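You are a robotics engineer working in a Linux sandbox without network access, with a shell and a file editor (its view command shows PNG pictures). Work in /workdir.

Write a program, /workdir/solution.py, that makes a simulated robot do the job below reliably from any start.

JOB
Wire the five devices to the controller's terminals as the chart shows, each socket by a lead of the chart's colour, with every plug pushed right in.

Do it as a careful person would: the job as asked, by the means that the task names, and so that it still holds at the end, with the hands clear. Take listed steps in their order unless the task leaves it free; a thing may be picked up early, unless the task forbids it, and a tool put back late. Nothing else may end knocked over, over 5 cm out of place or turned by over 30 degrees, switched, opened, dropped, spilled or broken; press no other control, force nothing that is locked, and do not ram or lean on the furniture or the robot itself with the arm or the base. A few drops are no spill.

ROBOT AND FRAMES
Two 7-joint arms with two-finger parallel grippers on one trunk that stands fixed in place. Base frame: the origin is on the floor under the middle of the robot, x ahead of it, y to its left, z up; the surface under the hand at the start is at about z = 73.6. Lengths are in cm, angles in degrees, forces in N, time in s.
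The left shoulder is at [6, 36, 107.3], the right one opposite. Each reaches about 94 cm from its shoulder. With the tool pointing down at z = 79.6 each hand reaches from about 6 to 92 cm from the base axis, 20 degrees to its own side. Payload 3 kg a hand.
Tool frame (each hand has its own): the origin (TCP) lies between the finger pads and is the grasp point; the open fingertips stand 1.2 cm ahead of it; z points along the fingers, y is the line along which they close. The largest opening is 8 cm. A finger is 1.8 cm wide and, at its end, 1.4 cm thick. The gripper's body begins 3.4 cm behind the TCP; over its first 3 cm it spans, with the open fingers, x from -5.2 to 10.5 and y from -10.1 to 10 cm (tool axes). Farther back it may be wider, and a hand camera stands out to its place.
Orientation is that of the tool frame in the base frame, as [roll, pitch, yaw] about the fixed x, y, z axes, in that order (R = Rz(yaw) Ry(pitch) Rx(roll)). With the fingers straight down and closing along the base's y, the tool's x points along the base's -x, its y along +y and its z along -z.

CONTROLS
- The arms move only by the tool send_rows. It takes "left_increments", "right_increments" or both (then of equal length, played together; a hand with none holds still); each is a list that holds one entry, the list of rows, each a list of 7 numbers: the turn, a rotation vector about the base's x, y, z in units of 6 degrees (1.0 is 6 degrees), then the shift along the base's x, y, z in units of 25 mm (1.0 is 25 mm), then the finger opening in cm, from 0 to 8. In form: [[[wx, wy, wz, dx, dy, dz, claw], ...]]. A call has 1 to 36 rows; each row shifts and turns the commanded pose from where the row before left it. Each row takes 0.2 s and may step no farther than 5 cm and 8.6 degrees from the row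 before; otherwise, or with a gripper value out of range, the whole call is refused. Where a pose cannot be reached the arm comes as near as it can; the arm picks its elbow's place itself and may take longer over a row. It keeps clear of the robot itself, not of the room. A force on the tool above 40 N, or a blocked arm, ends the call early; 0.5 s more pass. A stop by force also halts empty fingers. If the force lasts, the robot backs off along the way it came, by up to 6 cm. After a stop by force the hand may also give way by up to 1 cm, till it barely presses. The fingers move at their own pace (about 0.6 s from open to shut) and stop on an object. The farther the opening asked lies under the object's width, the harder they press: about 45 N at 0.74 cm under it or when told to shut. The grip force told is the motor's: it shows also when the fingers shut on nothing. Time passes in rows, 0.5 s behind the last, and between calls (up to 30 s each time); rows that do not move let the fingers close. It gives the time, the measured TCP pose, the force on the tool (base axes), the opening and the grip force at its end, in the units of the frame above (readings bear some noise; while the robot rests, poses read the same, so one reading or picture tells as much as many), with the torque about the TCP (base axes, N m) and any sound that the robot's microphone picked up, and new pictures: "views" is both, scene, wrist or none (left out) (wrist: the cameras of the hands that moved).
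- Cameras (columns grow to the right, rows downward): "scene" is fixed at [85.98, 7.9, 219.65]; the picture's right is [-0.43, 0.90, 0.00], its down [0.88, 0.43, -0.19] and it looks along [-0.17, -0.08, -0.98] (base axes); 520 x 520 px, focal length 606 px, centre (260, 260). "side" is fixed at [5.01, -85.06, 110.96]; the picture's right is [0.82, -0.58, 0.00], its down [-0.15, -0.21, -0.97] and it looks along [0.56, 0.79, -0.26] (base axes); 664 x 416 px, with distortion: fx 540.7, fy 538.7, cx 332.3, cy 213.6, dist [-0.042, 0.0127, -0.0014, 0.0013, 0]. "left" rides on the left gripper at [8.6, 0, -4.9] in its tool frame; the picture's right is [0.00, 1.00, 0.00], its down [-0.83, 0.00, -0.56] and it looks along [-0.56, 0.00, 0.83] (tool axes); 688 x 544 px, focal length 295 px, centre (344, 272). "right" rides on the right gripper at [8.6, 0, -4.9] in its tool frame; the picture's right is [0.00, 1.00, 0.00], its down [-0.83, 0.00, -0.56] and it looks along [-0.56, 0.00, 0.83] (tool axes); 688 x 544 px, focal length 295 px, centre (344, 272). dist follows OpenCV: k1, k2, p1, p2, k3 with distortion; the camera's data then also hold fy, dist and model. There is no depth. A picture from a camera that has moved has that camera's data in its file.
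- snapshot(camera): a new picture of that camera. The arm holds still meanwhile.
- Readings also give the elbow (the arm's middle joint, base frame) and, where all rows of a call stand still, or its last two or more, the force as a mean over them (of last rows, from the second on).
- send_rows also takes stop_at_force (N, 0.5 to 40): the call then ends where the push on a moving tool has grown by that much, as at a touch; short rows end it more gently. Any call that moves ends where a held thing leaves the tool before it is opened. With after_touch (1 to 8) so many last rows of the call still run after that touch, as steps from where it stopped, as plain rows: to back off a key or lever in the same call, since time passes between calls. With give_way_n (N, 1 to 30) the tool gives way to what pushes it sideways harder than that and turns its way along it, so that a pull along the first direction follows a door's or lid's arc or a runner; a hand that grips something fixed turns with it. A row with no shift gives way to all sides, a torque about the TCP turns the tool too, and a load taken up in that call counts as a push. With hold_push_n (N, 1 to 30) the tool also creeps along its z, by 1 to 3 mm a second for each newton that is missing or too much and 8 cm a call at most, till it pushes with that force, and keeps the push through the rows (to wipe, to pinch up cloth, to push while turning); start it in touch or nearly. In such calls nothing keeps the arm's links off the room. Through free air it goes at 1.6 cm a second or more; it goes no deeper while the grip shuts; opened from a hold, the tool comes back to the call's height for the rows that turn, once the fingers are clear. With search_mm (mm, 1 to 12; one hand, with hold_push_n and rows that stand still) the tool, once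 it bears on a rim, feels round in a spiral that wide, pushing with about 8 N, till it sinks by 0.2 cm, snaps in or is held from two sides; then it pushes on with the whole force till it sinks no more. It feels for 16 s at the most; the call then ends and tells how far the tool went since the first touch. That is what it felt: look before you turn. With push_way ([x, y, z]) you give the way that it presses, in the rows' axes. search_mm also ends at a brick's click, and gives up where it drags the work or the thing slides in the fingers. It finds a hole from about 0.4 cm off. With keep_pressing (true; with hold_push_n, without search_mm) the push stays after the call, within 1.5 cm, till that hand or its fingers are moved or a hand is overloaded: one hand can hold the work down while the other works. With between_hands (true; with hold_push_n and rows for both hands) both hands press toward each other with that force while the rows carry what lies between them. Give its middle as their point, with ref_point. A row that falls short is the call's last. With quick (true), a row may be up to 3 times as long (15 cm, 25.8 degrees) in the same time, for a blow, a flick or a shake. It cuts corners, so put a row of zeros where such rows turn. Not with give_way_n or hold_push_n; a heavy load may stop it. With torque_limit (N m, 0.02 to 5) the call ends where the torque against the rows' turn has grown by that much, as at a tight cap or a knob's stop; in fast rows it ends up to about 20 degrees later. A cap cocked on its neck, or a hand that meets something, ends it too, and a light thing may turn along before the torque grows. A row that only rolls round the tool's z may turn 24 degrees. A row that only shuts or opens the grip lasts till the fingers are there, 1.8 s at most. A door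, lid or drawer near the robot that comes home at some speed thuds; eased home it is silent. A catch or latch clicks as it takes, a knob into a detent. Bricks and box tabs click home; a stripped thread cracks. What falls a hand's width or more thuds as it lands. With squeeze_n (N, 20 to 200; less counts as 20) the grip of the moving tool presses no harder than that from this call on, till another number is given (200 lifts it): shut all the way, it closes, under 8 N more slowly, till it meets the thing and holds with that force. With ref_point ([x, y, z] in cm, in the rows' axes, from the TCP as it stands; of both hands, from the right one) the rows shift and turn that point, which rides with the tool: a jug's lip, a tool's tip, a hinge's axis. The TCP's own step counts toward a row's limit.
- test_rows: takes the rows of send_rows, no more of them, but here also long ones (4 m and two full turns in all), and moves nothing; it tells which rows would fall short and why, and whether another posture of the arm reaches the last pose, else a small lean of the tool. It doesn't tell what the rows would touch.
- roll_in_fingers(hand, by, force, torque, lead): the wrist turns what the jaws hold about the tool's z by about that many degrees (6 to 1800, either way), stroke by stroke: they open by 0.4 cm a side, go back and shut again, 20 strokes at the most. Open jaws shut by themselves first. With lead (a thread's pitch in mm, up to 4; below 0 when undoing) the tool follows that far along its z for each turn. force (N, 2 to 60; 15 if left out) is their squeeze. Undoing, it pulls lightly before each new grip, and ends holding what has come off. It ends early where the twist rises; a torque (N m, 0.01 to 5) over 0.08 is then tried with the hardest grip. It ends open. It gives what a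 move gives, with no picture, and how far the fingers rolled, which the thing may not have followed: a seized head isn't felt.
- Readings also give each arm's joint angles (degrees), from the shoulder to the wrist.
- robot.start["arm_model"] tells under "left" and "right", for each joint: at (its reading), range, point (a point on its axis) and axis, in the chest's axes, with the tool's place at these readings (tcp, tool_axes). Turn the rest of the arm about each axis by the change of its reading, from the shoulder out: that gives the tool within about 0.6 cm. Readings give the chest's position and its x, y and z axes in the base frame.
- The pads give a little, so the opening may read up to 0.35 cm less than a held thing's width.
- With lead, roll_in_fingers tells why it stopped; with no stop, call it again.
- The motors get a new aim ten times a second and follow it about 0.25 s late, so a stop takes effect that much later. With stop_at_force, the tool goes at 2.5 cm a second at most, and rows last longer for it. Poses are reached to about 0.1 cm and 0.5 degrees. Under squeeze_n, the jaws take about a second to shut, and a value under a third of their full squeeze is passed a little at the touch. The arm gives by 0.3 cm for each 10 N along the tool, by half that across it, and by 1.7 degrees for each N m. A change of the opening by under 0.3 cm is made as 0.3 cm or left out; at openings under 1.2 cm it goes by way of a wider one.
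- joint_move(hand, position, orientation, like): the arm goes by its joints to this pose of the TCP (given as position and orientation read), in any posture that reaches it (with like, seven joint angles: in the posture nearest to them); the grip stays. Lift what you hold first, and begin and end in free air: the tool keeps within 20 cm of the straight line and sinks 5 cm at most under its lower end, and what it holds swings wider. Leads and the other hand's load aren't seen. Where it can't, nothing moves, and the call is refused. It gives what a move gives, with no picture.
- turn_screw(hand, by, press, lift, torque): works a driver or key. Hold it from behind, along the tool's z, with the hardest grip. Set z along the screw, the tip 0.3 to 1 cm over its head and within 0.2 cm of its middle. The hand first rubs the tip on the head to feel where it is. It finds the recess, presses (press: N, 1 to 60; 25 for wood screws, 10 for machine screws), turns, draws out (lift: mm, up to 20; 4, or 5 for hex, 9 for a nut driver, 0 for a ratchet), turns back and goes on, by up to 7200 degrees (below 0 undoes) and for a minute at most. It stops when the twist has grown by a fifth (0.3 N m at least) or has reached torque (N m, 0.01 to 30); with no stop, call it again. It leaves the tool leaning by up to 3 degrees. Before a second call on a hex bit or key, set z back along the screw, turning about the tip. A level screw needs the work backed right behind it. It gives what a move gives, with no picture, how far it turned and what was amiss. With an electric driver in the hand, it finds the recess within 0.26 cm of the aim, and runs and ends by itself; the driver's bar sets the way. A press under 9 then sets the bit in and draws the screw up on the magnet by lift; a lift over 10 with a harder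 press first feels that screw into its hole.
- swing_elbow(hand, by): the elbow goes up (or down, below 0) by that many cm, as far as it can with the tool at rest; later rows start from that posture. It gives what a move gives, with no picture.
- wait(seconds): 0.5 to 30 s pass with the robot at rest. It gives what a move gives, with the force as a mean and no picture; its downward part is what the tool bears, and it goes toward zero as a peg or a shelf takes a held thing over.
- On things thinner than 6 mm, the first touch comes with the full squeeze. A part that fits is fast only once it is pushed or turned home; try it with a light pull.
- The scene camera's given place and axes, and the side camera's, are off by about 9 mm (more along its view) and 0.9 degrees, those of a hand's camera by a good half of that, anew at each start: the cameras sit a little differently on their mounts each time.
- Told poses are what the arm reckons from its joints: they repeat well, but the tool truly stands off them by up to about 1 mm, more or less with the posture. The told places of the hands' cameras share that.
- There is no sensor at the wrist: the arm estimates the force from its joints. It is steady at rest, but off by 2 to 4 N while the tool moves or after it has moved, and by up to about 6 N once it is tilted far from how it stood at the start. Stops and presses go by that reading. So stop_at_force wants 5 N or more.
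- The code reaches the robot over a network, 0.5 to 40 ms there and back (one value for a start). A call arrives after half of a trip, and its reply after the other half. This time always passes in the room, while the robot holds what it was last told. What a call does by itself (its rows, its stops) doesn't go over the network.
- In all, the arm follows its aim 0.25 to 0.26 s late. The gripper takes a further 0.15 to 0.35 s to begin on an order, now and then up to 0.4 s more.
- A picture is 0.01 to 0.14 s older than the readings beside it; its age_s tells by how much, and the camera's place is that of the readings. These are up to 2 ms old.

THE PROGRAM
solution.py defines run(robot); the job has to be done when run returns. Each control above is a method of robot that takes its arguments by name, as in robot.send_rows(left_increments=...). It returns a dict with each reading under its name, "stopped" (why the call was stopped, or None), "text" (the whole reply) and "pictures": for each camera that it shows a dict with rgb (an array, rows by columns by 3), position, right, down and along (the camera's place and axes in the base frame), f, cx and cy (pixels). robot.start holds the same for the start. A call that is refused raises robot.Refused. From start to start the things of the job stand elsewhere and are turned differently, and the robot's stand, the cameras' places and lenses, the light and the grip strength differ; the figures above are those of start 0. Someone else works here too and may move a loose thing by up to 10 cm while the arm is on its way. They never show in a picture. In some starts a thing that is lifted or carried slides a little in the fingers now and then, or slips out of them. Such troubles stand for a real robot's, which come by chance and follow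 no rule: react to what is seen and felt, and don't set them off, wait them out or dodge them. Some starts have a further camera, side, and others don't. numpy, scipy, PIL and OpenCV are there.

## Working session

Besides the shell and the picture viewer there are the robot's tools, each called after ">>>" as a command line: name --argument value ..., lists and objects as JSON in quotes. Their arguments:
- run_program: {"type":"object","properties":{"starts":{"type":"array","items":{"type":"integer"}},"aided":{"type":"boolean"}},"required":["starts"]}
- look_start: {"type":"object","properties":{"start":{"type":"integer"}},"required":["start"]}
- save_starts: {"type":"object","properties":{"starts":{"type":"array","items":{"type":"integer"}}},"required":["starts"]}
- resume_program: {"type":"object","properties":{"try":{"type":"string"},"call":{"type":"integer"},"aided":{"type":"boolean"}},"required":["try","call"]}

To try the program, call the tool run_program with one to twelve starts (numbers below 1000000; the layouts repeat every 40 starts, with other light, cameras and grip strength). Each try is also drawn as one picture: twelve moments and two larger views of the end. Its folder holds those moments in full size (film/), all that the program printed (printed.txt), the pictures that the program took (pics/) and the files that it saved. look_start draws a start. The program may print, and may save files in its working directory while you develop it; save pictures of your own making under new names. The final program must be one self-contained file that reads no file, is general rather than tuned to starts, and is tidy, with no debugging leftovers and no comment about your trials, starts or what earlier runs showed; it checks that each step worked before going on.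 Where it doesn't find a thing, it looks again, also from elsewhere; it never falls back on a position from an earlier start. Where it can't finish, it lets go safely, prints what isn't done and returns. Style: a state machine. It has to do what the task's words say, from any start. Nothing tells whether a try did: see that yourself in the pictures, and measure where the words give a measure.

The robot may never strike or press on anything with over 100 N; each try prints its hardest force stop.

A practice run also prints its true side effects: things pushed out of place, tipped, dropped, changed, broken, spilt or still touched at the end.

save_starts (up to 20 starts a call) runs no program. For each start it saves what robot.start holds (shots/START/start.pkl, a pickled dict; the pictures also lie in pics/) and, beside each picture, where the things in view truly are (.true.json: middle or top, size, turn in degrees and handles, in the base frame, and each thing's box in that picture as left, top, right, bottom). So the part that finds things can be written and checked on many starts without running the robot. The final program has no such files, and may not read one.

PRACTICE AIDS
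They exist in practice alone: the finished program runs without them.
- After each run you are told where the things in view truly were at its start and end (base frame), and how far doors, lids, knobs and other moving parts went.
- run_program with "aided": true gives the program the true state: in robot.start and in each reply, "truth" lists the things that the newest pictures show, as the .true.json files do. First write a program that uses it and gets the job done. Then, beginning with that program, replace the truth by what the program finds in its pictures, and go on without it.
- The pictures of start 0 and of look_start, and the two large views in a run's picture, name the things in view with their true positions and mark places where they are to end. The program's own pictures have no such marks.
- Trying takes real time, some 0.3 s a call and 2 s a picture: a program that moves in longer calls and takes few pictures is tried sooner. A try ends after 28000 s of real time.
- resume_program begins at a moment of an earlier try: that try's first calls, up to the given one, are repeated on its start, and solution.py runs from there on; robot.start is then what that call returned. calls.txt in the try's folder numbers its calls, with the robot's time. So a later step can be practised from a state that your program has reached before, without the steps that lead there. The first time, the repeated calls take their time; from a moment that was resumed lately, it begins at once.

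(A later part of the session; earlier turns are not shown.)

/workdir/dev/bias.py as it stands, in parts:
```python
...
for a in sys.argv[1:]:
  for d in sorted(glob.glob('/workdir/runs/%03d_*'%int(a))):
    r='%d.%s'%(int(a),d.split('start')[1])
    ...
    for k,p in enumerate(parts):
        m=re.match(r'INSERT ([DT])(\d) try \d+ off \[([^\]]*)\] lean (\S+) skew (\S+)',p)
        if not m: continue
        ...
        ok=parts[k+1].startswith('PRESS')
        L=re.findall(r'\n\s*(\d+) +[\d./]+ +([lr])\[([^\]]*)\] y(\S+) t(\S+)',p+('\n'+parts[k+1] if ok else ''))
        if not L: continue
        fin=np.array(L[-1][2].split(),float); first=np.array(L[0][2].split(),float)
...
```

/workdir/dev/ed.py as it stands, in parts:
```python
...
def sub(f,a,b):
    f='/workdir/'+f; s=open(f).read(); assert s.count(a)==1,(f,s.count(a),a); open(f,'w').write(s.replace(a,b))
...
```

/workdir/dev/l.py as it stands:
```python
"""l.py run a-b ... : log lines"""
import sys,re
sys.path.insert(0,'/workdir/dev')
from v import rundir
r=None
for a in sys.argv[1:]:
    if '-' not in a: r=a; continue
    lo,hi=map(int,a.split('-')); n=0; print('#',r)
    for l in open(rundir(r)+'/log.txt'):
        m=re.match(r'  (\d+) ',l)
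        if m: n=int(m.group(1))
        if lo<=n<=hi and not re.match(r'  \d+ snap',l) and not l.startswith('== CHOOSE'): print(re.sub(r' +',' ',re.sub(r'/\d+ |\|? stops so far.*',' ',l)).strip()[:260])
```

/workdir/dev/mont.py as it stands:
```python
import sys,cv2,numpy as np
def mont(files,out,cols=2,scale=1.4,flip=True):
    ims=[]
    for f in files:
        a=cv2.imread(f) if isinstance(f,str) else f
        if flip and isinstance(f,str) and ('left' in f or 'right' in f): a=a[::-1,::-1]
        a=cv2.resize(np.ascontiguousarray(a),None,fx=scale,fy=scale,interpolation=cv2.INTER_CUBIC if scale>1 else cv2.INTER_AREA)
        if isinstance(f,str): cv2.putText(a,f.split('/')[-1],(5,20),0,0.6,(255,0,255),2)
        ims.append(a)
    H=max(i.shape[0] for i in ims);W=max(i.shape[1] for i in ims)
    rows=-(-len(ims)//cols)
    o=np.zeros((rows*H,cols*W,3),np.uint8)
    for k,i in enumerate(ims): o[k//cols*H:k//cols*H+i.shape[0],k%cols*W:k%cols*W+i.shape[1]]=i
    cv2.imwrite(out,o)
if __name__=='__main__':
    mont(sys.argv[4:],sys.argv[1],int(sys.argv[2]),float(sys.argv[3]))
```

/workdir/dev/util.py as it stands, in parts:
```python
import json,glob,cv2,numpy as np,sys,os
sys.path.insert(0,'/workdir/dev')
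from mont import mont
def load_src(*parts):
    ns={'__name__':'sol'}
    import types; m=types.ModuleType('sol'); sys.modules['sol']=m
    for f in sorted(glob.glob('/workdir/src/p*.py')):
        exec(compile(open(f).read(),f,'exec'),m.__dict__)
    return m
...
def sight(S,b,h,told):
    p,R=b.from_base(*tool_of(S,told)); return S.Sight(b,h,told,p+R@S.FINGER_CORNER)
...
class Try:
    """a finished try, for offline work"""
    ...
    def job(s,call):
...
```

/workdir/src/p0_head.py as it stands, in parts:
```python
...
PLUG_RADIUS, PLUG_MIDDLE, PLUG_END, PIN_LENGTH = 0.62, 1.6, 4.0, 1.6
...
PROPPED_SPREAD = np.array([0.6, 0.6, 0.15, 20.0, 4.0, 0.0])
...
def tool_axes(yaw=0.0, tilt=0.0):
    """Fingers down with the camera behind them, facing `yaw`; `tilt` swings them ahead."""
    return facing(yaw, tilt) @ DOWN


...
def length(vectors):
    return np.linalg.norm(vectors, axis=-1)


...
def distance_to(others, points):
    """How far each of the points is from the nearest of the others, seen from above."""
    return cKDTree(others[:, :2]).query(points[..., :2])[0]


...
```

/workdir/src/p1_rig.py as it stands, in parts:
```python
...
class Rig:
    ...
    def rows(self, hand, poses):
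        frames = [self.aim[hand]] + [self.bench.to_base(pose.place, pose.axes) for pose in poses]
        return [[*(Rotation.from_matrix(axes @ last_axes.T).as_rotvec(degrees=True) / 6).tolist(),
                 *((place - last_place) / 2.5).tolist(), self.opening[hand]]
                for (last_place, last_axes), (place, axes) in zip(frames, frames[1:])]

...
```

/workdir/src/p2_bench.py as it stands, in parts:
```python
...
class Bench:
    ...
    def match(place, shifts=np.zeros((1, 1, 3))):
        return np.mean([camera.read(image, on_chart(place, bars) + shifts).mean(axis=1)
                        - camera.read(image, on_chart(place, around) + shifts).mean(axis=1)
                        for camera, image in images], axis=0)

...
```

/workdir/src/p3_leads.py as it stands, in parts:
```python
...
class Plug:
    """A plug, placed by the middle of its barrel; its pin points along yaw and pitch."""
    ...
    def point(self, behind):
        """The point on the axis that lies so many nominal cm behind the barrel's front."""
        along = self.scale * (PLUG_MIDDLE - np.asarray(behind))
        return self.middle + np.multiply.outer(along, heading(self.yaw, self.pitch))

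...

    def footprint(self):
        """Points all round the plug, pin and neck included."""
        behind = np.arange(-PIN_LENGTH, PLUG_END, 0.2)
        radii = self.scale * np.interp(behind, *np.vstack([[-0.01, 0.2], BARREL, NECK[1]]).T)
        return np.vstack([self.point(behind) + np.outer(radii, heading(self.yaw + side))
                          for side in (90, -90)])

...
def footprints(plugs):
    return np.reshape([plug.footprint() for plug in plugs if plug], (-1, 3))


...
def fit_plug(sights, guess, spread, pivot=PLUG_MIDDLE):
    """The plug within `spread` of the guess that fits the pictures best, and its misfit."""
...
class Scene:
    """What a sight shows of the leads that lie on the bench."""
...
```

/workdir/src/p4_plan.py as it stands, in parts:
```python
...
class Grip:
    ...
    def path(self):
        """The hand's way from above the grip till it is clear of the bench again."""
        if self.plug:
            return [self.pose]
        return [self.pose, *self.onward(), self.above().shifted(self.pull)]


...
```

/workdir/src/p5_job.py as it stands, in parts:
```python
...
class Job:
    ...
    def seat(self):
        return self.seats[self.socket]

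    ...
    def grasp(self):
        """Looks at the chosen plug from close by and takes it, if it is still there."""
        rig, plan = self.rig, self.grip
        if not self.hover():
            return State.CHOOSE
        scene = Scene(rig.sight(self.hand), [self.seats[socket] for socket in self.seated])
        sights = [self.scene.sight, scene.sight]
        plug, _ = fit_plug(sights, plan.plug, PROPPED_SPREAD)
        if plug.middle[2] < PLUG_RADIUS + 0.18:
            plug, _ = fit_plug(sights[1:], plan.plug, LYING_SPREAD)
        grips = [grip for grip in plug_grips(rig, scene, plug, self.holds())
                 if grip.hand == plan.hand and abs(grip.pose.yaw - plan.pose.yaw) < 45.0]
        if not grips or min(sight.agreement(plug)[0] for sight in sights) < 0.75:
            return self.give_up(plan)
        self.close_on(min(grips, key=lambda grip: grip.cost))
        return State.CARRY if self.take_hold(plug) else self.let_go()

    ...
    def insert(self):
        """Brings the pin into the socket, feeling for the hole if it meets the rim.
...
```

```bash
cd /workdir && python3 dev/s.py 33.42; python3 dev/s.py 34.42; python3 dev/l.py 33.42 157-246 | cut -c1-150 | head -90; python3 dev/v.py 33.42 3 2 crop=254,40,434,260 157 171 185
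```

```text
# 033_start42
  T2/2 FIN 211 GRAl0 214 CAR ALI 222 INS srch PRE * REL 242 244 246 FIN
# 034_start42
# 33.42
FIT yellow [-0.37 9.35 10.12] y-0.2 p0.4 d [-0.23 0.11 -0. ] dy0.0 dp0.5 [0.98 0.02] c63
FIT yellow [-0.43 9.35 10.11] y-0.2 p4.0 d [-0.29 0.1 -0.01] dy0.0 dp4.1 [0.97 0.02] c43
158 310.3 l[ 2.52 9.13 10.31] y0 t-0.4 F[-2 0 0] w1.13
159 311.4 l[ 2.9 9.14 10.36] y0 t-0.9 F[-7 1 2] w1.13
== INSERT T2 try 1 off [0.1 0.05 0.28] lean -0.6 skew 0.0
160 312.8 l[ 3.23 9.19 10.3 ] y0 t-1.0 F[-3 0 0] w1.13 STOP asked
161 325.2 l[ 3.41 9.33 10.53] y-2 t-2.0 F[-4 0 0] w1.13 STOP it sank and bears again, or is held from two sides the left tool went since the first tou
162 327.4 l[ 3.42 9.32 10.55] y-1 t-2.3 F[-15 2 4] w1.13
163 329.5 l[ 3.45 9.33 10.57] y-2 t-2.6 F[-16 2 3] w1.13
164 331.4 l[ 3.45 9.33 10.56] y-2 t-2.2 F[-18 2 2] w1.13
165 333.3 l[ 3.45 9.33 10.56] y-2 t-2.2 F[-20 1 2] w1.13
166 335.3 l[ 3.45 9.33 10.57] y-2 t-2.2 F[-20 1 2] w1.13
167 336.0 l[ 3.45 9.33 10.57] y-2 t-2.3 F[-4 1 0] w1.13
168 338.1 l[ 0.16 9.12 10.36] y0 t-0.5 F[-1 2 0] w1.13
169 339.8 l[-1.92 9.13 10.29] y0 t-0.8 F[ 0 1 -1] w1.13
170 341.6 l[ 0.11 9.13 10.36] y0 t-0.5 F[-2 1 -1] w1.13
== ALIGN T2 try 1 off [0.1 0.05 0.28] lean -0.6 skew 0.0
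FIT yellow [-0.08 9.25 10.08] y0.1 p0.6 d [-0.08 0.07 -0. ] dy0.0 dp0.5 [0.98 0.04] c69
FIT yellow [-0.11 9.25 10.07] y0.1 p3.8 d [-0.11 0.07 -0.02] dy0.0 dp3.7 [0.97 0.04] c64
172 343.6 l[ 2.55 9.18 10.35] y0 t-0.9 F[-2 1 0] w1.13
173 344.7 l[ 3.03 9.18 10.4 ] y0 t-1.1 F[-8 3 1] w1.13
== INSERT T2 try 1 off [0.18 0.06 0.28] lean -1.1 skew 0.0
174 345.9 l[ 3.28 9.19 10.35] y-0 t-1.1 F[-4 2 -1] w1.15 STOP asked
175 353.0 l[ 3.37 9.32 10.43] y-2 t-2.2 F[-3 2 0] w1.13 STOP it sank and bears again, or is held from two sides the left tool went since the first tou
176 355.1 l[ 3.38 9.32 10.44] y-2 t-2.5 F[-14 2 2] w1.13
177 357.2 l[ 3.4 9.32 10.46] y-2 t-2.8 F[-23 3 4] w1.13
178 359.1 l[ 3.4 9.32 10.46] y-2 t-2.5 F[-19 0 2] w1.13
179 361.1 l[ 3.4 9.32 10.46] y-2 t-2.5 F[-24 2 3] w1.13
180 363.0 l[ 3.4 9.32 10.46] y-2 t-2.2 F[-21 0 0] w1.13
181 363.7 l[ 3.41 9.32 10.46] y-2 t-2.3 F[-3 0 -1] w1.13
182 365.8 l[ 0.3 9.15 10.32] y-0 t-1.4 F[-2 0 -1] w1.13
183 367.6 l[-1.81 9.13 10.29] y-0 t-0.8 F[-1 0 -1] w1.13
184 369.3 l[ 0.17 9.16 10.38] y-0 t-0.8 F[-3 1 -2] w1.13
== ALIGN T2 try 1 off [0.18 0.06 0.28] lean -1.1 skew 0.0
FIT yellow [ 0.02 9.27 10.1 ] y-0.0 p0.9 d [ 0.03 0.05 -0. ] dy0.0 dp0.7 [0.98 0.04] c78
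FIT yellow [-0.02 9.27 10.09] y-0.0 p5.6 d [-0. 0.04 -0.02] dy0.0 dp5.3 [0.98 0.03] c65
186 371.3 l[ 2.57 9.12 10.24] y-0 t-2.0 F[-2 1 -1] w1.13
187 372.4 l[ 3.1 9.19 10.38] y-0 t-1.5 F[-2 1 -1] w1.13
== INSERT T2 try 1 off [0.15 0.05 0.28] lean -1.7 skew 0.0
188 373.8 l[ 3.3 9.17 10.36] y0 t-1.7 F[-2 1 -1] w1.13 STOP asked
189 381.4 l[ 3.59 9.32 10.6 ] y-2 t-3.7 F[-3 2 -2] w1.13 STOP it sank and bears again, or is held from two sides the left tool went since the first to
190 383.6 l[ 3.65 9.32 10.62] y-2 t-3.9 F[-13 3 3] w1.13
191 385.7 l[ 3.71 9.32 10.64] y-2 t-4.1 F[-19 2 2] w1.13
192 387.8 l[ 3.72 9.32 10.63] y-2 t-4.0 F[-26 2 4] w1.13
193 389.8 l[ 3.72 9.32 10.64] y-2 t-4.0 F[-25 1 2] w1.13
194 391.7 l[ 3.74 9.32 10.64] y-2 t-4.0 F[-28 1 2] w1.13
195 393.6 l[ 3.75 9.32 10.64] y-2 t-4.1 F[-28 1 1] w1.13
196 395.5 l[ 3.76 9.32 10.64] y-2 t-3.6 F[-25 -1 0] w1.13
197 396.3 l[ 3.76 9.32 10.64] y-2 t-3.7 F[-6 1 -1] w1.13
198 398.4 l[ 3.69 9.32 10.64] y-2 t-3.4 F[ 3 -1 -2] w1.13
199 400.5 l[ 3.23 9.33 10.62] y-2 t-3.4 F[-3 2 1] w1.13
200 401.2 l[ 3.22 9.33 10.62] y-2 t-3.5 F[-2 0 0] w1.13
201 403.6 l[ 0.21 9.2 10.26] y-0 t-1.6 F[-1 1 0] w1.13
202 405.3 l[-1.84 9.08 10.41] y0 t-1.6 F[-1 1 -1] w1.13
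203 407.0 l[ 0.11 9.16 10.39] y0 t-1.7 F[-4 0 0] w1.13
== ALIGN T2 try 1 off [0.15 0.05 0.28] lean -1.7 skew 0.0
== SET_DOWN T2 try 1
205 414.8 l[-11.53 1.23 14.01] y-59 t-0.6 F[-1 2 1] w1.13
206 420.2 l[-13.56 -0.23 4.5 ] y-70 t-0.1 F[-1 1 0] w1.13
207 421.7 l[-13.62 -0.3 2.36] y-70 t-0.2 F[-1 2 0] w1.13
208 423.0 l[-13.62 -0.28 2.36] y-69 t-0.2 F[0 1 0] w2.03
209 426.3 l[-13.63 -0.31 9.37] y-69 t-0.1 F[-1 2 -1] w2.03
== FIND_END T2 try 2
210 430.3 l[-4.82 5.89 22.42] y-0 t-21.0 F[-1 0 1] w2.03
== GRASP T2 try 2 left cost 0.17 [-13.34 -0.45 1.37] y-75 t-0 yellow None
213 435.3 l[-13.29 -0.49 8.39] y-74 t-0.1 F[-1 1 0] w2.84
FIT yellow [-13.22 -0.45 0.99] y-74.6 p-4.4 d [-0.11 0.12 0.37] dy-0.1 dp-4.4 [0.97 0.01 0.99 0. ] c17
215 438.4 l[-13.2 -0.49 3.58] y-74 t-4.3 F[-1 2 -1] w2.84
216 439.7 l[-13.21 -0.36 1.76] y-74 t-4.9 F[-2 1 -1] w2.84
217 441.0 l[-13.2 -0.32 1.42] y-74 t-4.9 F[-2 1 -2] w2.84
218 442.4 l[-13.19 -0.32 1.43] y-74 t-4.9 F[-2 1 -1] w1.12
== CARRY T2 try 2 left cost 0.16 [-13.25 -0.34 1.39] y-75 t-4 yellow None
219 446.7 l[-13.22 -0.3 10.94] y-74 t-4.8 F[-1 -1 0] w1.13
220 449.6 l[-0.15 9.21 14.55] y-0 t-0.1 F[-1 0 -2] w1.13
221 451.4 l[-0.17 9.21 10.54] y-0 t-0.1 F[-2 0 -1] w1.13
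== ALIGN T2 try 2 off [-0.16 0. 0.43] lean -0.5 skew 0.0
FIT yellow [-0.16 9.32 10.11] y-0.3 p1.0 d [-0.15 0.1 -0. ] dy0.0 dp0.6 [0.99 0.05] c83
FIT yellow [-0.23 9.31 10.1 ] y-0.3 p5.7 d [-0.23 0.1 -0.01] dy0.0 dp5.4 [0.98 0.04] c66
223 453.5 l[ 2.41 9.14 10.42] y0 t-1.2 F[-2 1 0] w1.13
224 454.6 l[ 2.98 9.15 10.53] y0 t-1.2 F[-2 1 -1] w1.13
== INSERT T2 try 2 off [-0.01 0.05 0.43] lean -1.1 skew 0.0
225 456.0 l[ 3.26 9.18 10.49] y0 t-1.1 F[-1 1 -1] w1.13 STOP asked
226 472.6 l[ 3.8 9.27 10.75] y-1 t-3.8 F[-2 2 1] w1.13 STOP it sank and bears again, or is held from two sides the left tool went since the first touc
227 474.8 l[ 3.81 9.27 10.76] y-1 t-4.0 F[-11 4 4] w1.13
228 476.9 l[ 3.84 9.25 10.77] y-1 t-4.1 F[-18 4 5] w1.13
229 479.0 l[ 3.85 9.26 10.77] y-1 t-4.1 F[-16 1 1] w1.13
230 480.9 l[ 3.9 9.26 10.77] y-1 t-4.0 F[-19 1 2] w1.13
231 482.9 l[ 3.9 9.26 10.77] y-1 t-4.0 F[-18 1 1] w1.13
232 484.8 l[ 3.91 9.27 10.77] y-1 t-4.1 F[-21 1 2] w1.13
```

```bash
cd /workdir && cat > dev/prop.py <<'E'
import sys,re; sys.path.insert(0,'/workdir/dev')
from util import *
S=load_src(); rows=[]
for a in sys.argv[1:]:
  for d in sorted(glob.glob('/workdir/runs/%03d_*'%int(a))):
    r='%d.%s'%(int(a),d.split('start')[1])
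    try: T=Try(S,r); j=T.job(T.states[0])
    except Exception as e: continue
    parts=re.split(r'\n== ',T.log); g=None
    for k,p in enumerate(parts):
        m=re.match(r'GRASP ([DT])(\d) try \d+ (\w).*?FIT \w+ \[([^\]]*)\] y(\S+) p(\S+).*? c(\d+)',p,re.S)
        if m: g=[r,m[3],m[1]+m[2],float(m[4].split()[2]),float(m[6]),float(m[5]),np.nan,np.nan,0]; rows.append(g)
        m=re.match(r'INSERT ([DT])(\d) try \d+ off \[([^\]]*)\] lean (\S+) skew (\S+)',p)
        if not m or g is None: continue
        so=('DT'.index(m[1]),int(m[2])); off=np.array(m[3].split(),float); lean=float(m[4]); seat=j.seats[so]
        pred=seat.middle-S.tool_axes(0,lean)@off; g[8]+=1
        if parts[k+1].startswith('PRESS'):
            L=re.findall(r'\n\s*(\d+) +[\d./]+ +([lr])\[([^\]]*)\] y(\S+) t(\S+)',p+'\n'+parts[k+1])
            g[6]=float(L[-1][2].split()[2])-pred[2]; g[7]=float(L[-1][4])-lean; g=None
pickle.dump(rows,open('/workdir/tmp/prop.pkl','wb'))
import itertools
for s,G in itertools.groupby(rows,key=lambda r:r[0]):
    G=list(G); print(s,' | '.join(h+k+' '+' '.join('%d'%round(100*x[3]) for x in G if x[1]==h and x[2][0]==k) for h in 'lr' for k in 'DT'))
for lo,hi in ((0,.5),(.5,.7),(.7,.8),(.8,.9),(.9,1.0),(1.,1.2),(1.2,3)):
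  for k in 'DT':
    a=np.array([r[3:] for r in rows if lo<=r[3]<hi and r[2][0]==k])
    if len(a): print(k,lo,hi,len(a),'pitch %.1f res z %.2f+-%.2f tilt %.1f+-%.1f ins %.2f'%(a[:,1].mean(),np.nanmean(a[:,3]),np.nanstd(a[:,3]),np.nanmean(a[:,4]),np.nanstd(a[:,4]),a[:,5].mean()))
E
python3 dev/prop.py 27 32 2>/dev/null
```

```text
27.11 lD 61 59 64 68 61 | lT 63 71 65 63 72 | rD 64 63 59 62 63 | rT 53 60 67 63 62
27.14 lD 72 62 59 55 53 | lT 67 77 58 67 61 58 69 | rD 70 75 58 60 55 61 | rT 76 79 74
27.18 lD 72 64 64 65 64 | lT 76 71 68 | rD 66 65 56 69 74 | rT 59 70 74 62 62 66 67
27.19 lD 61 59 62 50 60 52 | lT 71 57 58 65 | rD 66 66 55 64 75 | rT 59 76 67 64 69 68
27.20 lD 62 63 57 62 58 66 48 | lT 68 68 55 60 60 65 62 68 49 | rD 61 62 72 | rT 63
27.21 lD 69 60 63 54 62 | lT 61 62 46 53 88 | rD 59 67 54 59 65 | rT 40 76 62 52 69
27.22 lD 79 56 56 57 68 60 | lT 87 87 81 | rD 64 50 64 72 | rT 77 87 63 59 85 60 64
27.24 lD 65 66 61 54 58 84 | lT 79 77 | rD 66 63 71 64 71 | rT 65 62 69 66 60 64 66 63
27.25 lD 111 75 67 73 69 | lT 56 50 53 54 58 | rD 64 73 66 64 65 | rT 50 52 48 46 41
27.26 lD 53 65 66 53 65 | lT 67 56 57 70 56 | rD 56 133 99 108 122 63 56 64 | rT 71 56 64 66 58
27.27 lD 60 58 70 83 63 | lT 77 | rD 61 69 63 72 71 | rT 67 52 61 60 67 72 61 65 67 69
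27.9 lD 74 49 51 53 | lT 88 90 75 88 | rD 65 73 63 74 78 | rT 79 80 78 75 89
32.42 lD 93 76 67 53 57 59 | lT 99 113 93 94 98 95 98 81 | rD 57 64 66 62 | rT 70 69 76 72
32.43 lD 68 77 73 65 69 | lT 77 71 73 69 65 | rD 56 57 58 63 72 | rT 91 61 62 73 68
32.45 lD 58 56 98 54 | lT 100 88 | rD 87 70 63 64 69 67 | rT 85 86 87 80 85 90 88 93
32.47 lD 58 59 92 69 44 64 | lT 73 56 53 | rD 71 66 59 57 | rT 59 79 68 60 72 71 68
32.49 lD 68 118 75 59 65 61 | lT 75 73 66 78 46 64 | rD 63 65 52 62 58 | rT 82 73 66 69
32.53 lD 63 70 57 72 67 | lT 49 54 50 55 60 49 50 | rD 58 52 57 58 62 | rT 62 54 58
32.54 lD 81 65 53 61 66 50 41 63 | lT 78 75 58 71 39 35 | rD 59 58 71 | rT 88 63 50 61
32.55 lD 64 64 58 61 59 | lT 81 72 63 68 | rD 64 71 72 66 65 | rT 63 73 70 73 63 70
32.64 lD 81 61 72 71 48 | lT 52 46 | rD 47 67 68 61 68 | rT 46 33 44 63 66 55 63 68
32.65 lD 60 75 61 55 59 | lT 71 82 74 76 86 | rD 59 67 64 63 49 51 | rT 65 77 73 76 74
32.66 lD 57 52 35 40 43 | lT 90 80 89 67 | rD 53 56 64 62 64 73 | rT 59 60 45 44 55 43 50
32.67 lD 62 58 59 60 62 | lT 62 | rD 72 55 54 54 67 | rT 67 73 64 70 71 51 51 51 49
D 0 0.5 10 pitch 1.8 res z 0.00+-0.08 tilt -0.4+-0.3 ins 0.90
T 0 0.5 19 pitch 2.8 res z 0.01+-0.03 tilt -0.4+-0.4 ins 0.95
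D 0.5 0.7 187 pitch -0.1 res z -0.02+-0.06 tilt -0.3+-0.5 ins 1.00
T 0.5 0.7 129 pitch 0.1 res z 0.01+-0.05 tilt -0.6+-0.5 ins 0.99
D 0.7 0.8 38 pitch -1.2 res z -0.03+-0.05 tilt -0.3+-0.6 ins 0.97
T 0.7 0.8 57 pitch -1.6 res z -0.01+-0.06 tilt -0.5+-0.5 ins 1.00
D 0.8 0.9 5 pitch -4.0 res z 0.13+-0.11 tilt -1.1+-0.8 ins 1.00
T 0.8 0.9 25 pitch -3.4 res z 0.20+-0.07 tilt -1.0+-0.6 ins 1.00
D 0.9 1.0 4 pitch -2.1 res z 0.18+-0.11 tilt -1.6+-1.7 ins 0.75
T 0.9 1.0 11 pitch -4.5 res z 0.27+-0.04 tilt -1.8+-0.6 ins 1.36
D 1.0 1.2 3 pitch 4.6 res z -0.03+-0.00 tilt -0.2+-0.0 ins 0.33
T 1.0 1.2 2 pitch -5.3 res z 0.30+-0.00 tilt -1.5+-0.0 ins 3.00
D 1.2 3 2 pitch 10.3 res z -0.02+-0.00 tilt -0.2+-0.0 ins 0.50
```

```bash
cd /workdir && sed -n 60,90p dev/util.py; cat > dev/prop2.py <<'E'
import sys,re; sys.path.insert(0,'/workdir/dev')
from util import *
S=load_src(); rows=[]; ims=[]
for a in sys.argv[1:]:
  for d in sorted(glob.glob('/workdir/runs/%03d_*'%int(a))):
    r='%d.%s'%(int(a),d.split('start')[1])
    try: T=Try(S,r); j=T.job(T.states[0])
    except Exception as e: continue
    parts=re.split(r'\n== ',T.log); g=None
    for k,p in enumerate(parts):
        m=re.match(r'GRASP ([DT])(\d) try \d+ (\w+).*\n\s*(\d+) [^\n]*\n\s*FIT (\w+) \[([^\]]*)\] y(\S+) p(\S+)',p,re.S)
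        if m:
            mid=np.array(m[6].split(),float); g=None
            if mid[2]>=0.8:
                c=min(x for x in T.snaps if x>int(m[4])); jj=T.job(c); sc=S.Scene(jj.rig.sight(m[3]),[jj.seats[s] for s in jj.seated])
                pl=S.Plug(('red','yellow','green','blue').index(m[5]),jj.bench.scale,mid,float(m[7]),float(m[8]))
                others=S.footprints(o for o in sc.plugs if S.length((o.middle-pl.middle)[:2])>.7)
                cab=sc.cables[S.distance_to(pl.point(np.arange(0,5,.3)),sc.cables)>.85]
                near=S.distance_to(np.vstack([others,cab]),pl.point(np.arange(-1.6,3.6,.3))).min()
                flat,cf=S.fit_plug([sc.sight],S.replace(pl,middle=mid*(1,1,0)+(0,0,.62*jj.bench.scale),pitch=0.),S.LYING_SPREAD)
                g=['%s:%d'%(r,c),m[1]+m[2],mid[2],float(m[8]),near,np.nan,np.nan,0]; rows.append(g)
        m=re.match(r'INSERT ([DT])(\d) try \d+ off \[([^\]]*)\] lean (\S+) skew (\S+)',p)
        if not m or g is None: continue
        so=('DT'.index(m[1]),int(m[2])); off=np.array(m[3].split(),float); lean=float(m[4]); seat=j.seats[so]
        pred=seat.middle-S.tool_axes(0,lean)@off; g[7]+=1
        if parts[k+1].startswith('PRESS'):
            L=re.findall(r'\n\s*(\d+) +[\d./]+ +([lr])\[([^\]]*)\] y(\S+) t(\S+)',p+'\n'+parts[k+1])
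            g[5]=float(L[-1][2].split()[2])-pred[2]; g[6]=float(L[-1][4])-lean; g=None
far=[g for g in rows if g[4]>1.3]; a=np.array([g[2:] for g in far]); print(len(far),'far: res-(z-.62)',np.nanpercentile(a[:,3]-(a[:,0]-.62),[0,10,50,90,100]).round(2))
for g in sorted(rows,key=lambda g:g[4]):
    if g[4]<=1.3: print('%s %s z %.2f p %.1f near %.2f res %.2f %.1f n %d'%tuple(g))
E
python3 dev/prop2.py 24 27 32
```

```text
        b.outline_plugs([j.seats[k] for k in j.seated if k[0]==row] for row in (0,1))
        return j
    def hand(s,call): return s.rep[call][1]['camera']
    def calls(s,state):
        import re
        for m in re.finditer(r'== %s ([DT])(\d)([^\n]*)\n(?:  [^\n]*\n)*?  (\d+) snap'%state,s.log): yield ('DT'.index(m[1]),int(m[2])),int(m[4]),m[3]
66 far: res-(z-.62) [-0.62 -0.27 -0.06  0.03  0.09]
32.49:183 D2 z 1.18 p 5.6 near 0.01 res nan nan n 0
27.26:548 D6 z 0.99 p 8.8 near 0.08 res nan nan n 0
27.26:553 D6 z 1.08 p 7.6 near 0.09 res nan nan n 0
27.26:528 D6 z 1.33 p 7.7 near 0.11 res nan nan n 0
24.20:865 D9 z 0.92 p -2.6 near 0.14 res nan nan n 0
24.23:108 D1 z 1.25 p 10.0 near 0.80 res nan nan n 0
24.20:184 T2 z 0.88 p 0.3 near 0.84 res nan nan n 0
24.20:206 T2 z 1.00 p 8.4 near 0.86 res nan nan n 0
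24.20:195 T2 z 1.01 p 3.5 near 0.87 res nan nan n 0
```

```bash
cd /workdir && sed -i 's/    if g\[4\]<=1.3: print/    if g[4]>1.3 and not g[5]-(g[2]-.62)>-.15: print/' dev/prop2.py && python3 dev/prop2.py 24 27 32
```

```text
66 far: res-(z-.62) [-0.62 -0.27 -0.06  0.03  0.09]
24.10:51 D0 z 1.13 p -11.7 near 1.87 res 0.15 -1.1 n 1
27.25:54 D0 z 1.11 p 0.7 near 2.29 res -0.03 -0.2 n 1
32.42:217 T2 z 0.93 p -3.8 near 5.34 res nan nan n 3
32.42:157 T2 z 1.13 p -6.2 near 5.77 res nan nan n 3
24.12:65 T0 z 0.89 p -9.0 near 6.28 res -0.04 -0.6 n 1
24.0:338 D4 z 0.89 p -8.5 near 6.79 res 0.02 0.0 n 1
24.14:133 T2 z 0.94 p 2.4 near 12.11 res -0.02 -0.4 n 1
27.9:536 T5 z 0.80 p -2.6 near 12.19 res -0.02 -0.1 n 1
24.20:803 D9 z 0.80 p -3.2 near 12.26 res -0.09 -0.6 n 2
32.47:293 D3 z 0.92 p -8.5 near 13.37 res 0.03 -0.5 n 1
27.27:394 D5 z 0.83 p -9.8 near 15.30 res -0.08 0.3 n 1
27.26:566 D6 z 1.22 p 12.9 near 17.39 res -0.02 -0.2 n 1
```

```bash
cd /workdir && python3 dev/prop.py 24 27 32 >/dev/null 2>&1; python3 - <<'E'
import pickle,numpy as np
R=pickle.load(open('/workdir/tmp/prop.pkl','rb'))
a=np.array([r[3:] for r in R]); rise=a[:,0]-.62; u=a[:,1]+13*rise
k=np.abs(u)<2.5; print(len(a),np.polyfit(rise[k],a[k,1],1),np.percentile(u,[1,5,25,50,75,95,99]).round(1))
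for r,x in sorted(zip(R,u),key=lambda e:e[1]):
    if abs(x)>2 and r[6]==r[6]: print(*r[:3],'z %.2f p %.1f u %.1f res %.2f tilt %.1f n %d'%(r[3],r[4],x,r[6],r[7],r[8]))
k=(np.abs(u)<3)&(rise>.185); print(np.nanpercentile(a[k,3]-rise[k],[0,10,50,90,100]).round(2),k.sum())
E
```

```text
735 [-12.01104207  -0.15906869] [-4.3 -2.  -0.8 -0.1  0.6  1.9 10.7]
27.27 l D5 z 0.83 p -9.8 u -7.1 res -0.08 tilt 0.3 n 1
24.9 l D2 z 0.50 p -4.4 u -6.0 res -0.02 tilt -0.9 n 1
24.12 l T0 z 0.89 p -9.0 u -5.5 res -0.04 tilt -0.6 n 1
24.10 l D0 z 1.13 p -11.7 u -5.1 res 0.15 tilt -1.1 n 1
24.0 r D4 z 0.89 p -8.5 u -5.0 res 0.02 tilt 0.0 n 1
32.47 l T0 z 0.73 p -6.4 u -5.0 res -0.19 tilt -0.3 n 1
32.47 l D3 z 0.92 p -8.5 u -4.6 res 0.03 tilt -0.5 n 1
27.9 l D8 z 0.53 p -3.2 u -4.4 res -0.04 tilt -1.2 n 1
27.21 r D6 z 0.67 p -4.8 u -4.1 res -0.19 tilt 0.6 n 1
32.66 l T4 z 0.89 p -7.0 u -3.5 res 0.32 tilt -1.4 n 1
32.66 l D3 z 0.40 p -0.5 u -3.4 res 0.23 tilt -0.9 n 1
32.66 r D8 z 0.64 p -3.4 u -3.1 res -0.09 tilt 0.1 n 1
27.21 r T5 z 0.76 p -4.9 u -3.1 res -0.13 tilt 0.2 n 1
27.9 l T4 z 0.75 p -4.5 u -2.8 res 0.00 tilt -0.8 n 1
24.9 l T4 z 0.83 p -5.4 u -2.7 res 0.19 tilt -1.0 n 1
32.53 l D1 z 0.70 p -3.7 u -2.7 res -0.08 tilt 0.1 n 1
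27.9 l D0 z 0.74 p -4.1 u -2.5 res 0.00 tilt -0.2 n 1
27.25 r T6 z 0.46 p -0.4 u -2.5 res 0.01 tilt 0.0 n 1
27.19 l T0 z 0.71 p -3.6 u -2.4 res -0.05 tilt -0.2 n 1
27.14 r D8 z 0.55 p -1.5 u -2.4 res -0.01 tilt -0.2 n 1
24.12 r D7 z 0.52 p -1.1 u -2.4 res -0.07 tilt 0.5 n 1
24.14 r D8 z 0.53 p -1.2 u -2.4 res 0.02 tilt -0.1 n 1
32.66 l T3 z 0.67 p -3.0 u -2.3 res 0.01 tilt -1.3 n 1
27.22 r D8 z 0.64 p -2.6 u -2.3 res 0.07 tilt -1.3 n 1
32.47 r T6 z 0.71 p -3.5 u -2.3 res 0.01 tilt -0.2 n 1
32.66 l D2 z 0.35 p 1.2 u -2.3 res -0.07 tilt -0.5 n 1
27.20 r D8 z 0.62 p -2.3 u -2.3 res -0.01 tilt -0.6 n 1
32.53 r D6 z 0.52 p -1.0 u -2.3 res -0.06 tilt 0.5 n 1
24.2 l D2 z 0.63 p -2.4 u -2.3 res -0.09 tilt -0.3 n 1
32.66 l T0 z 0.90 p -5.9 u -2.3 res 0.27 tilt -2.1 n 1
24.20 r D9 z 0.58 p -1.7 u -2.2 res -0.06 tilt -0.7 n 1
24.9 l T1 z 0.85 p -5.2 u -2.2 res 0.17 tilt -1.0 n 1
27.27 r T6 z 0.67 p -2.8 u -2.1 res 0.00 tilt -0.6 n 1
24.9 l D0 z 0.75 p -3.8 u -2.1 res -0.04 tilt -0.9 n 1
32.64 l D2 z 0.61 p -1.9 u -2.0 res -0.05 tilt -0.3 n 1
27.14 l T4 z 0.58 p -1.5 u -2.0 res -0.02 tilt -0.5 n 1
27.19 l T1 z 0.65 p -2.4 u -2.0 res 0.05 tilt -1.1 n 1
24.20 l T8 z 0.57 p 2.7 u 2.0 res 0.04 tilt 0.2 n 1
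32.43 l T3 z 0.65 p 1.7 u 2.1 res 0.07 tilt -0.2 n 1
32.67 r D1 z 0.72 p 0.8 u 2.1 res -0.05 tilt 1.1 n 1
27.18 r D1 z 0.66 p 1.6 u 2.1 res 0.00 tilt -0.1 n 1
32.49 r D1 z 0.63 p 2.0 u 2.1 res 0.05 tilt -0.7 n 1
27.21 l T1 z 0.53 p 3.4 u 2.2 res -0.00 tilt -0.3 n 1
27.20 l T2 z 0.68 p 1.5 u 2.3 res 0.05 tilt -1.0 n 1
32.64 r T4 z 0.46 p 4.4 u 2.3 res -0.05 tilt -0.3 n 1
24.0 r T8 z 0.69 p 1.5 u 2.4 res 0.03 tilt -0.7 n 1
24.10 l D3 z 0.61 p 2.6 u 2.5 res -0.01 tilt 0.0 n 1
32.64 r T7 z 0.33 p 6.4 u 2.6 res -0.03 tilt -0.2 n 1
32.64 r T1 z 0.44 p 5.3 u 3.0 res -0.03 tilt -0.4 n 1
27.21 l D3 z 0.54 p 4.1 u 3.1 res -0.04 tilt -0.2 n 1
32.43 r D5 z 0.57 p 4.2 u 3.5 res -0.03 tilt -0.6 n 1
32.54 l T3 z 0.39 p 6.6 u 3.6 res 0.02 tilt -0.6 n 1
24.9 r D6 z 0.72 p 3.8 u 5.1 res -0.07 tilt 1.2 n 1
27.9 r D6 z 0.74 p 3.6 u 5.2 res -0.08 tilt 0.0 n 1
32.66 r T8 z 0.55 p 6.8 u 5.9 res -0.19 tilt -2.2 n 1
24.14 l T2 z 0.94 p 2.4 u 6.6 res -0.02 tilt -0.4 n 1
24.20 l T2 z 0.68 p 6.0 u 6.8 res 0.06 tilt -1.4 n 1
27.25 l D0 z 1.11 p 0.7 u 7.1 res -0.03 tilt -0.2 n 1
24.0 r D5 z 0.47 p 13.7 u 11.8 res 0.06 tilt -1.2 n 1
27.26 r D6 z 1.22 p 12.9 u 20.7 res -0.02 tilt -0.2 n 1
[-0.14 -0.09 -0.05  0.03  0.09] 53
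```

```bash
cd /workdir && python3 - <<'E'
import sys; sys.path.insert(0,'dev')
from ed import *
sub('src/p5_job.py','''        plug, _ = fit_plug(sights, plan.plug, PROPPED_SPREAD)
        if plug.middle[2] < PLUG_RADIUS + 0.18:
''','''        plug, _ = fit_plug(sights, plan.plug, PROPPED_SPREAD)
        if plug.lies_flat():
''')
sub('src/p3_leads.py','''    def footprint(self):
''','''    def lies_flat(self):
        """Whether it is no more raised and dipped than the cameras' errors can make it seem."""
        rise = self.middle[2] - PLUG_RADIUS
        return rise < 0.18 or abs(self.pitch + 12.0 * rise) < 4.0

    def footprint(self):
''')
E
python3 dev/build.py
```

```text
(no output)
```

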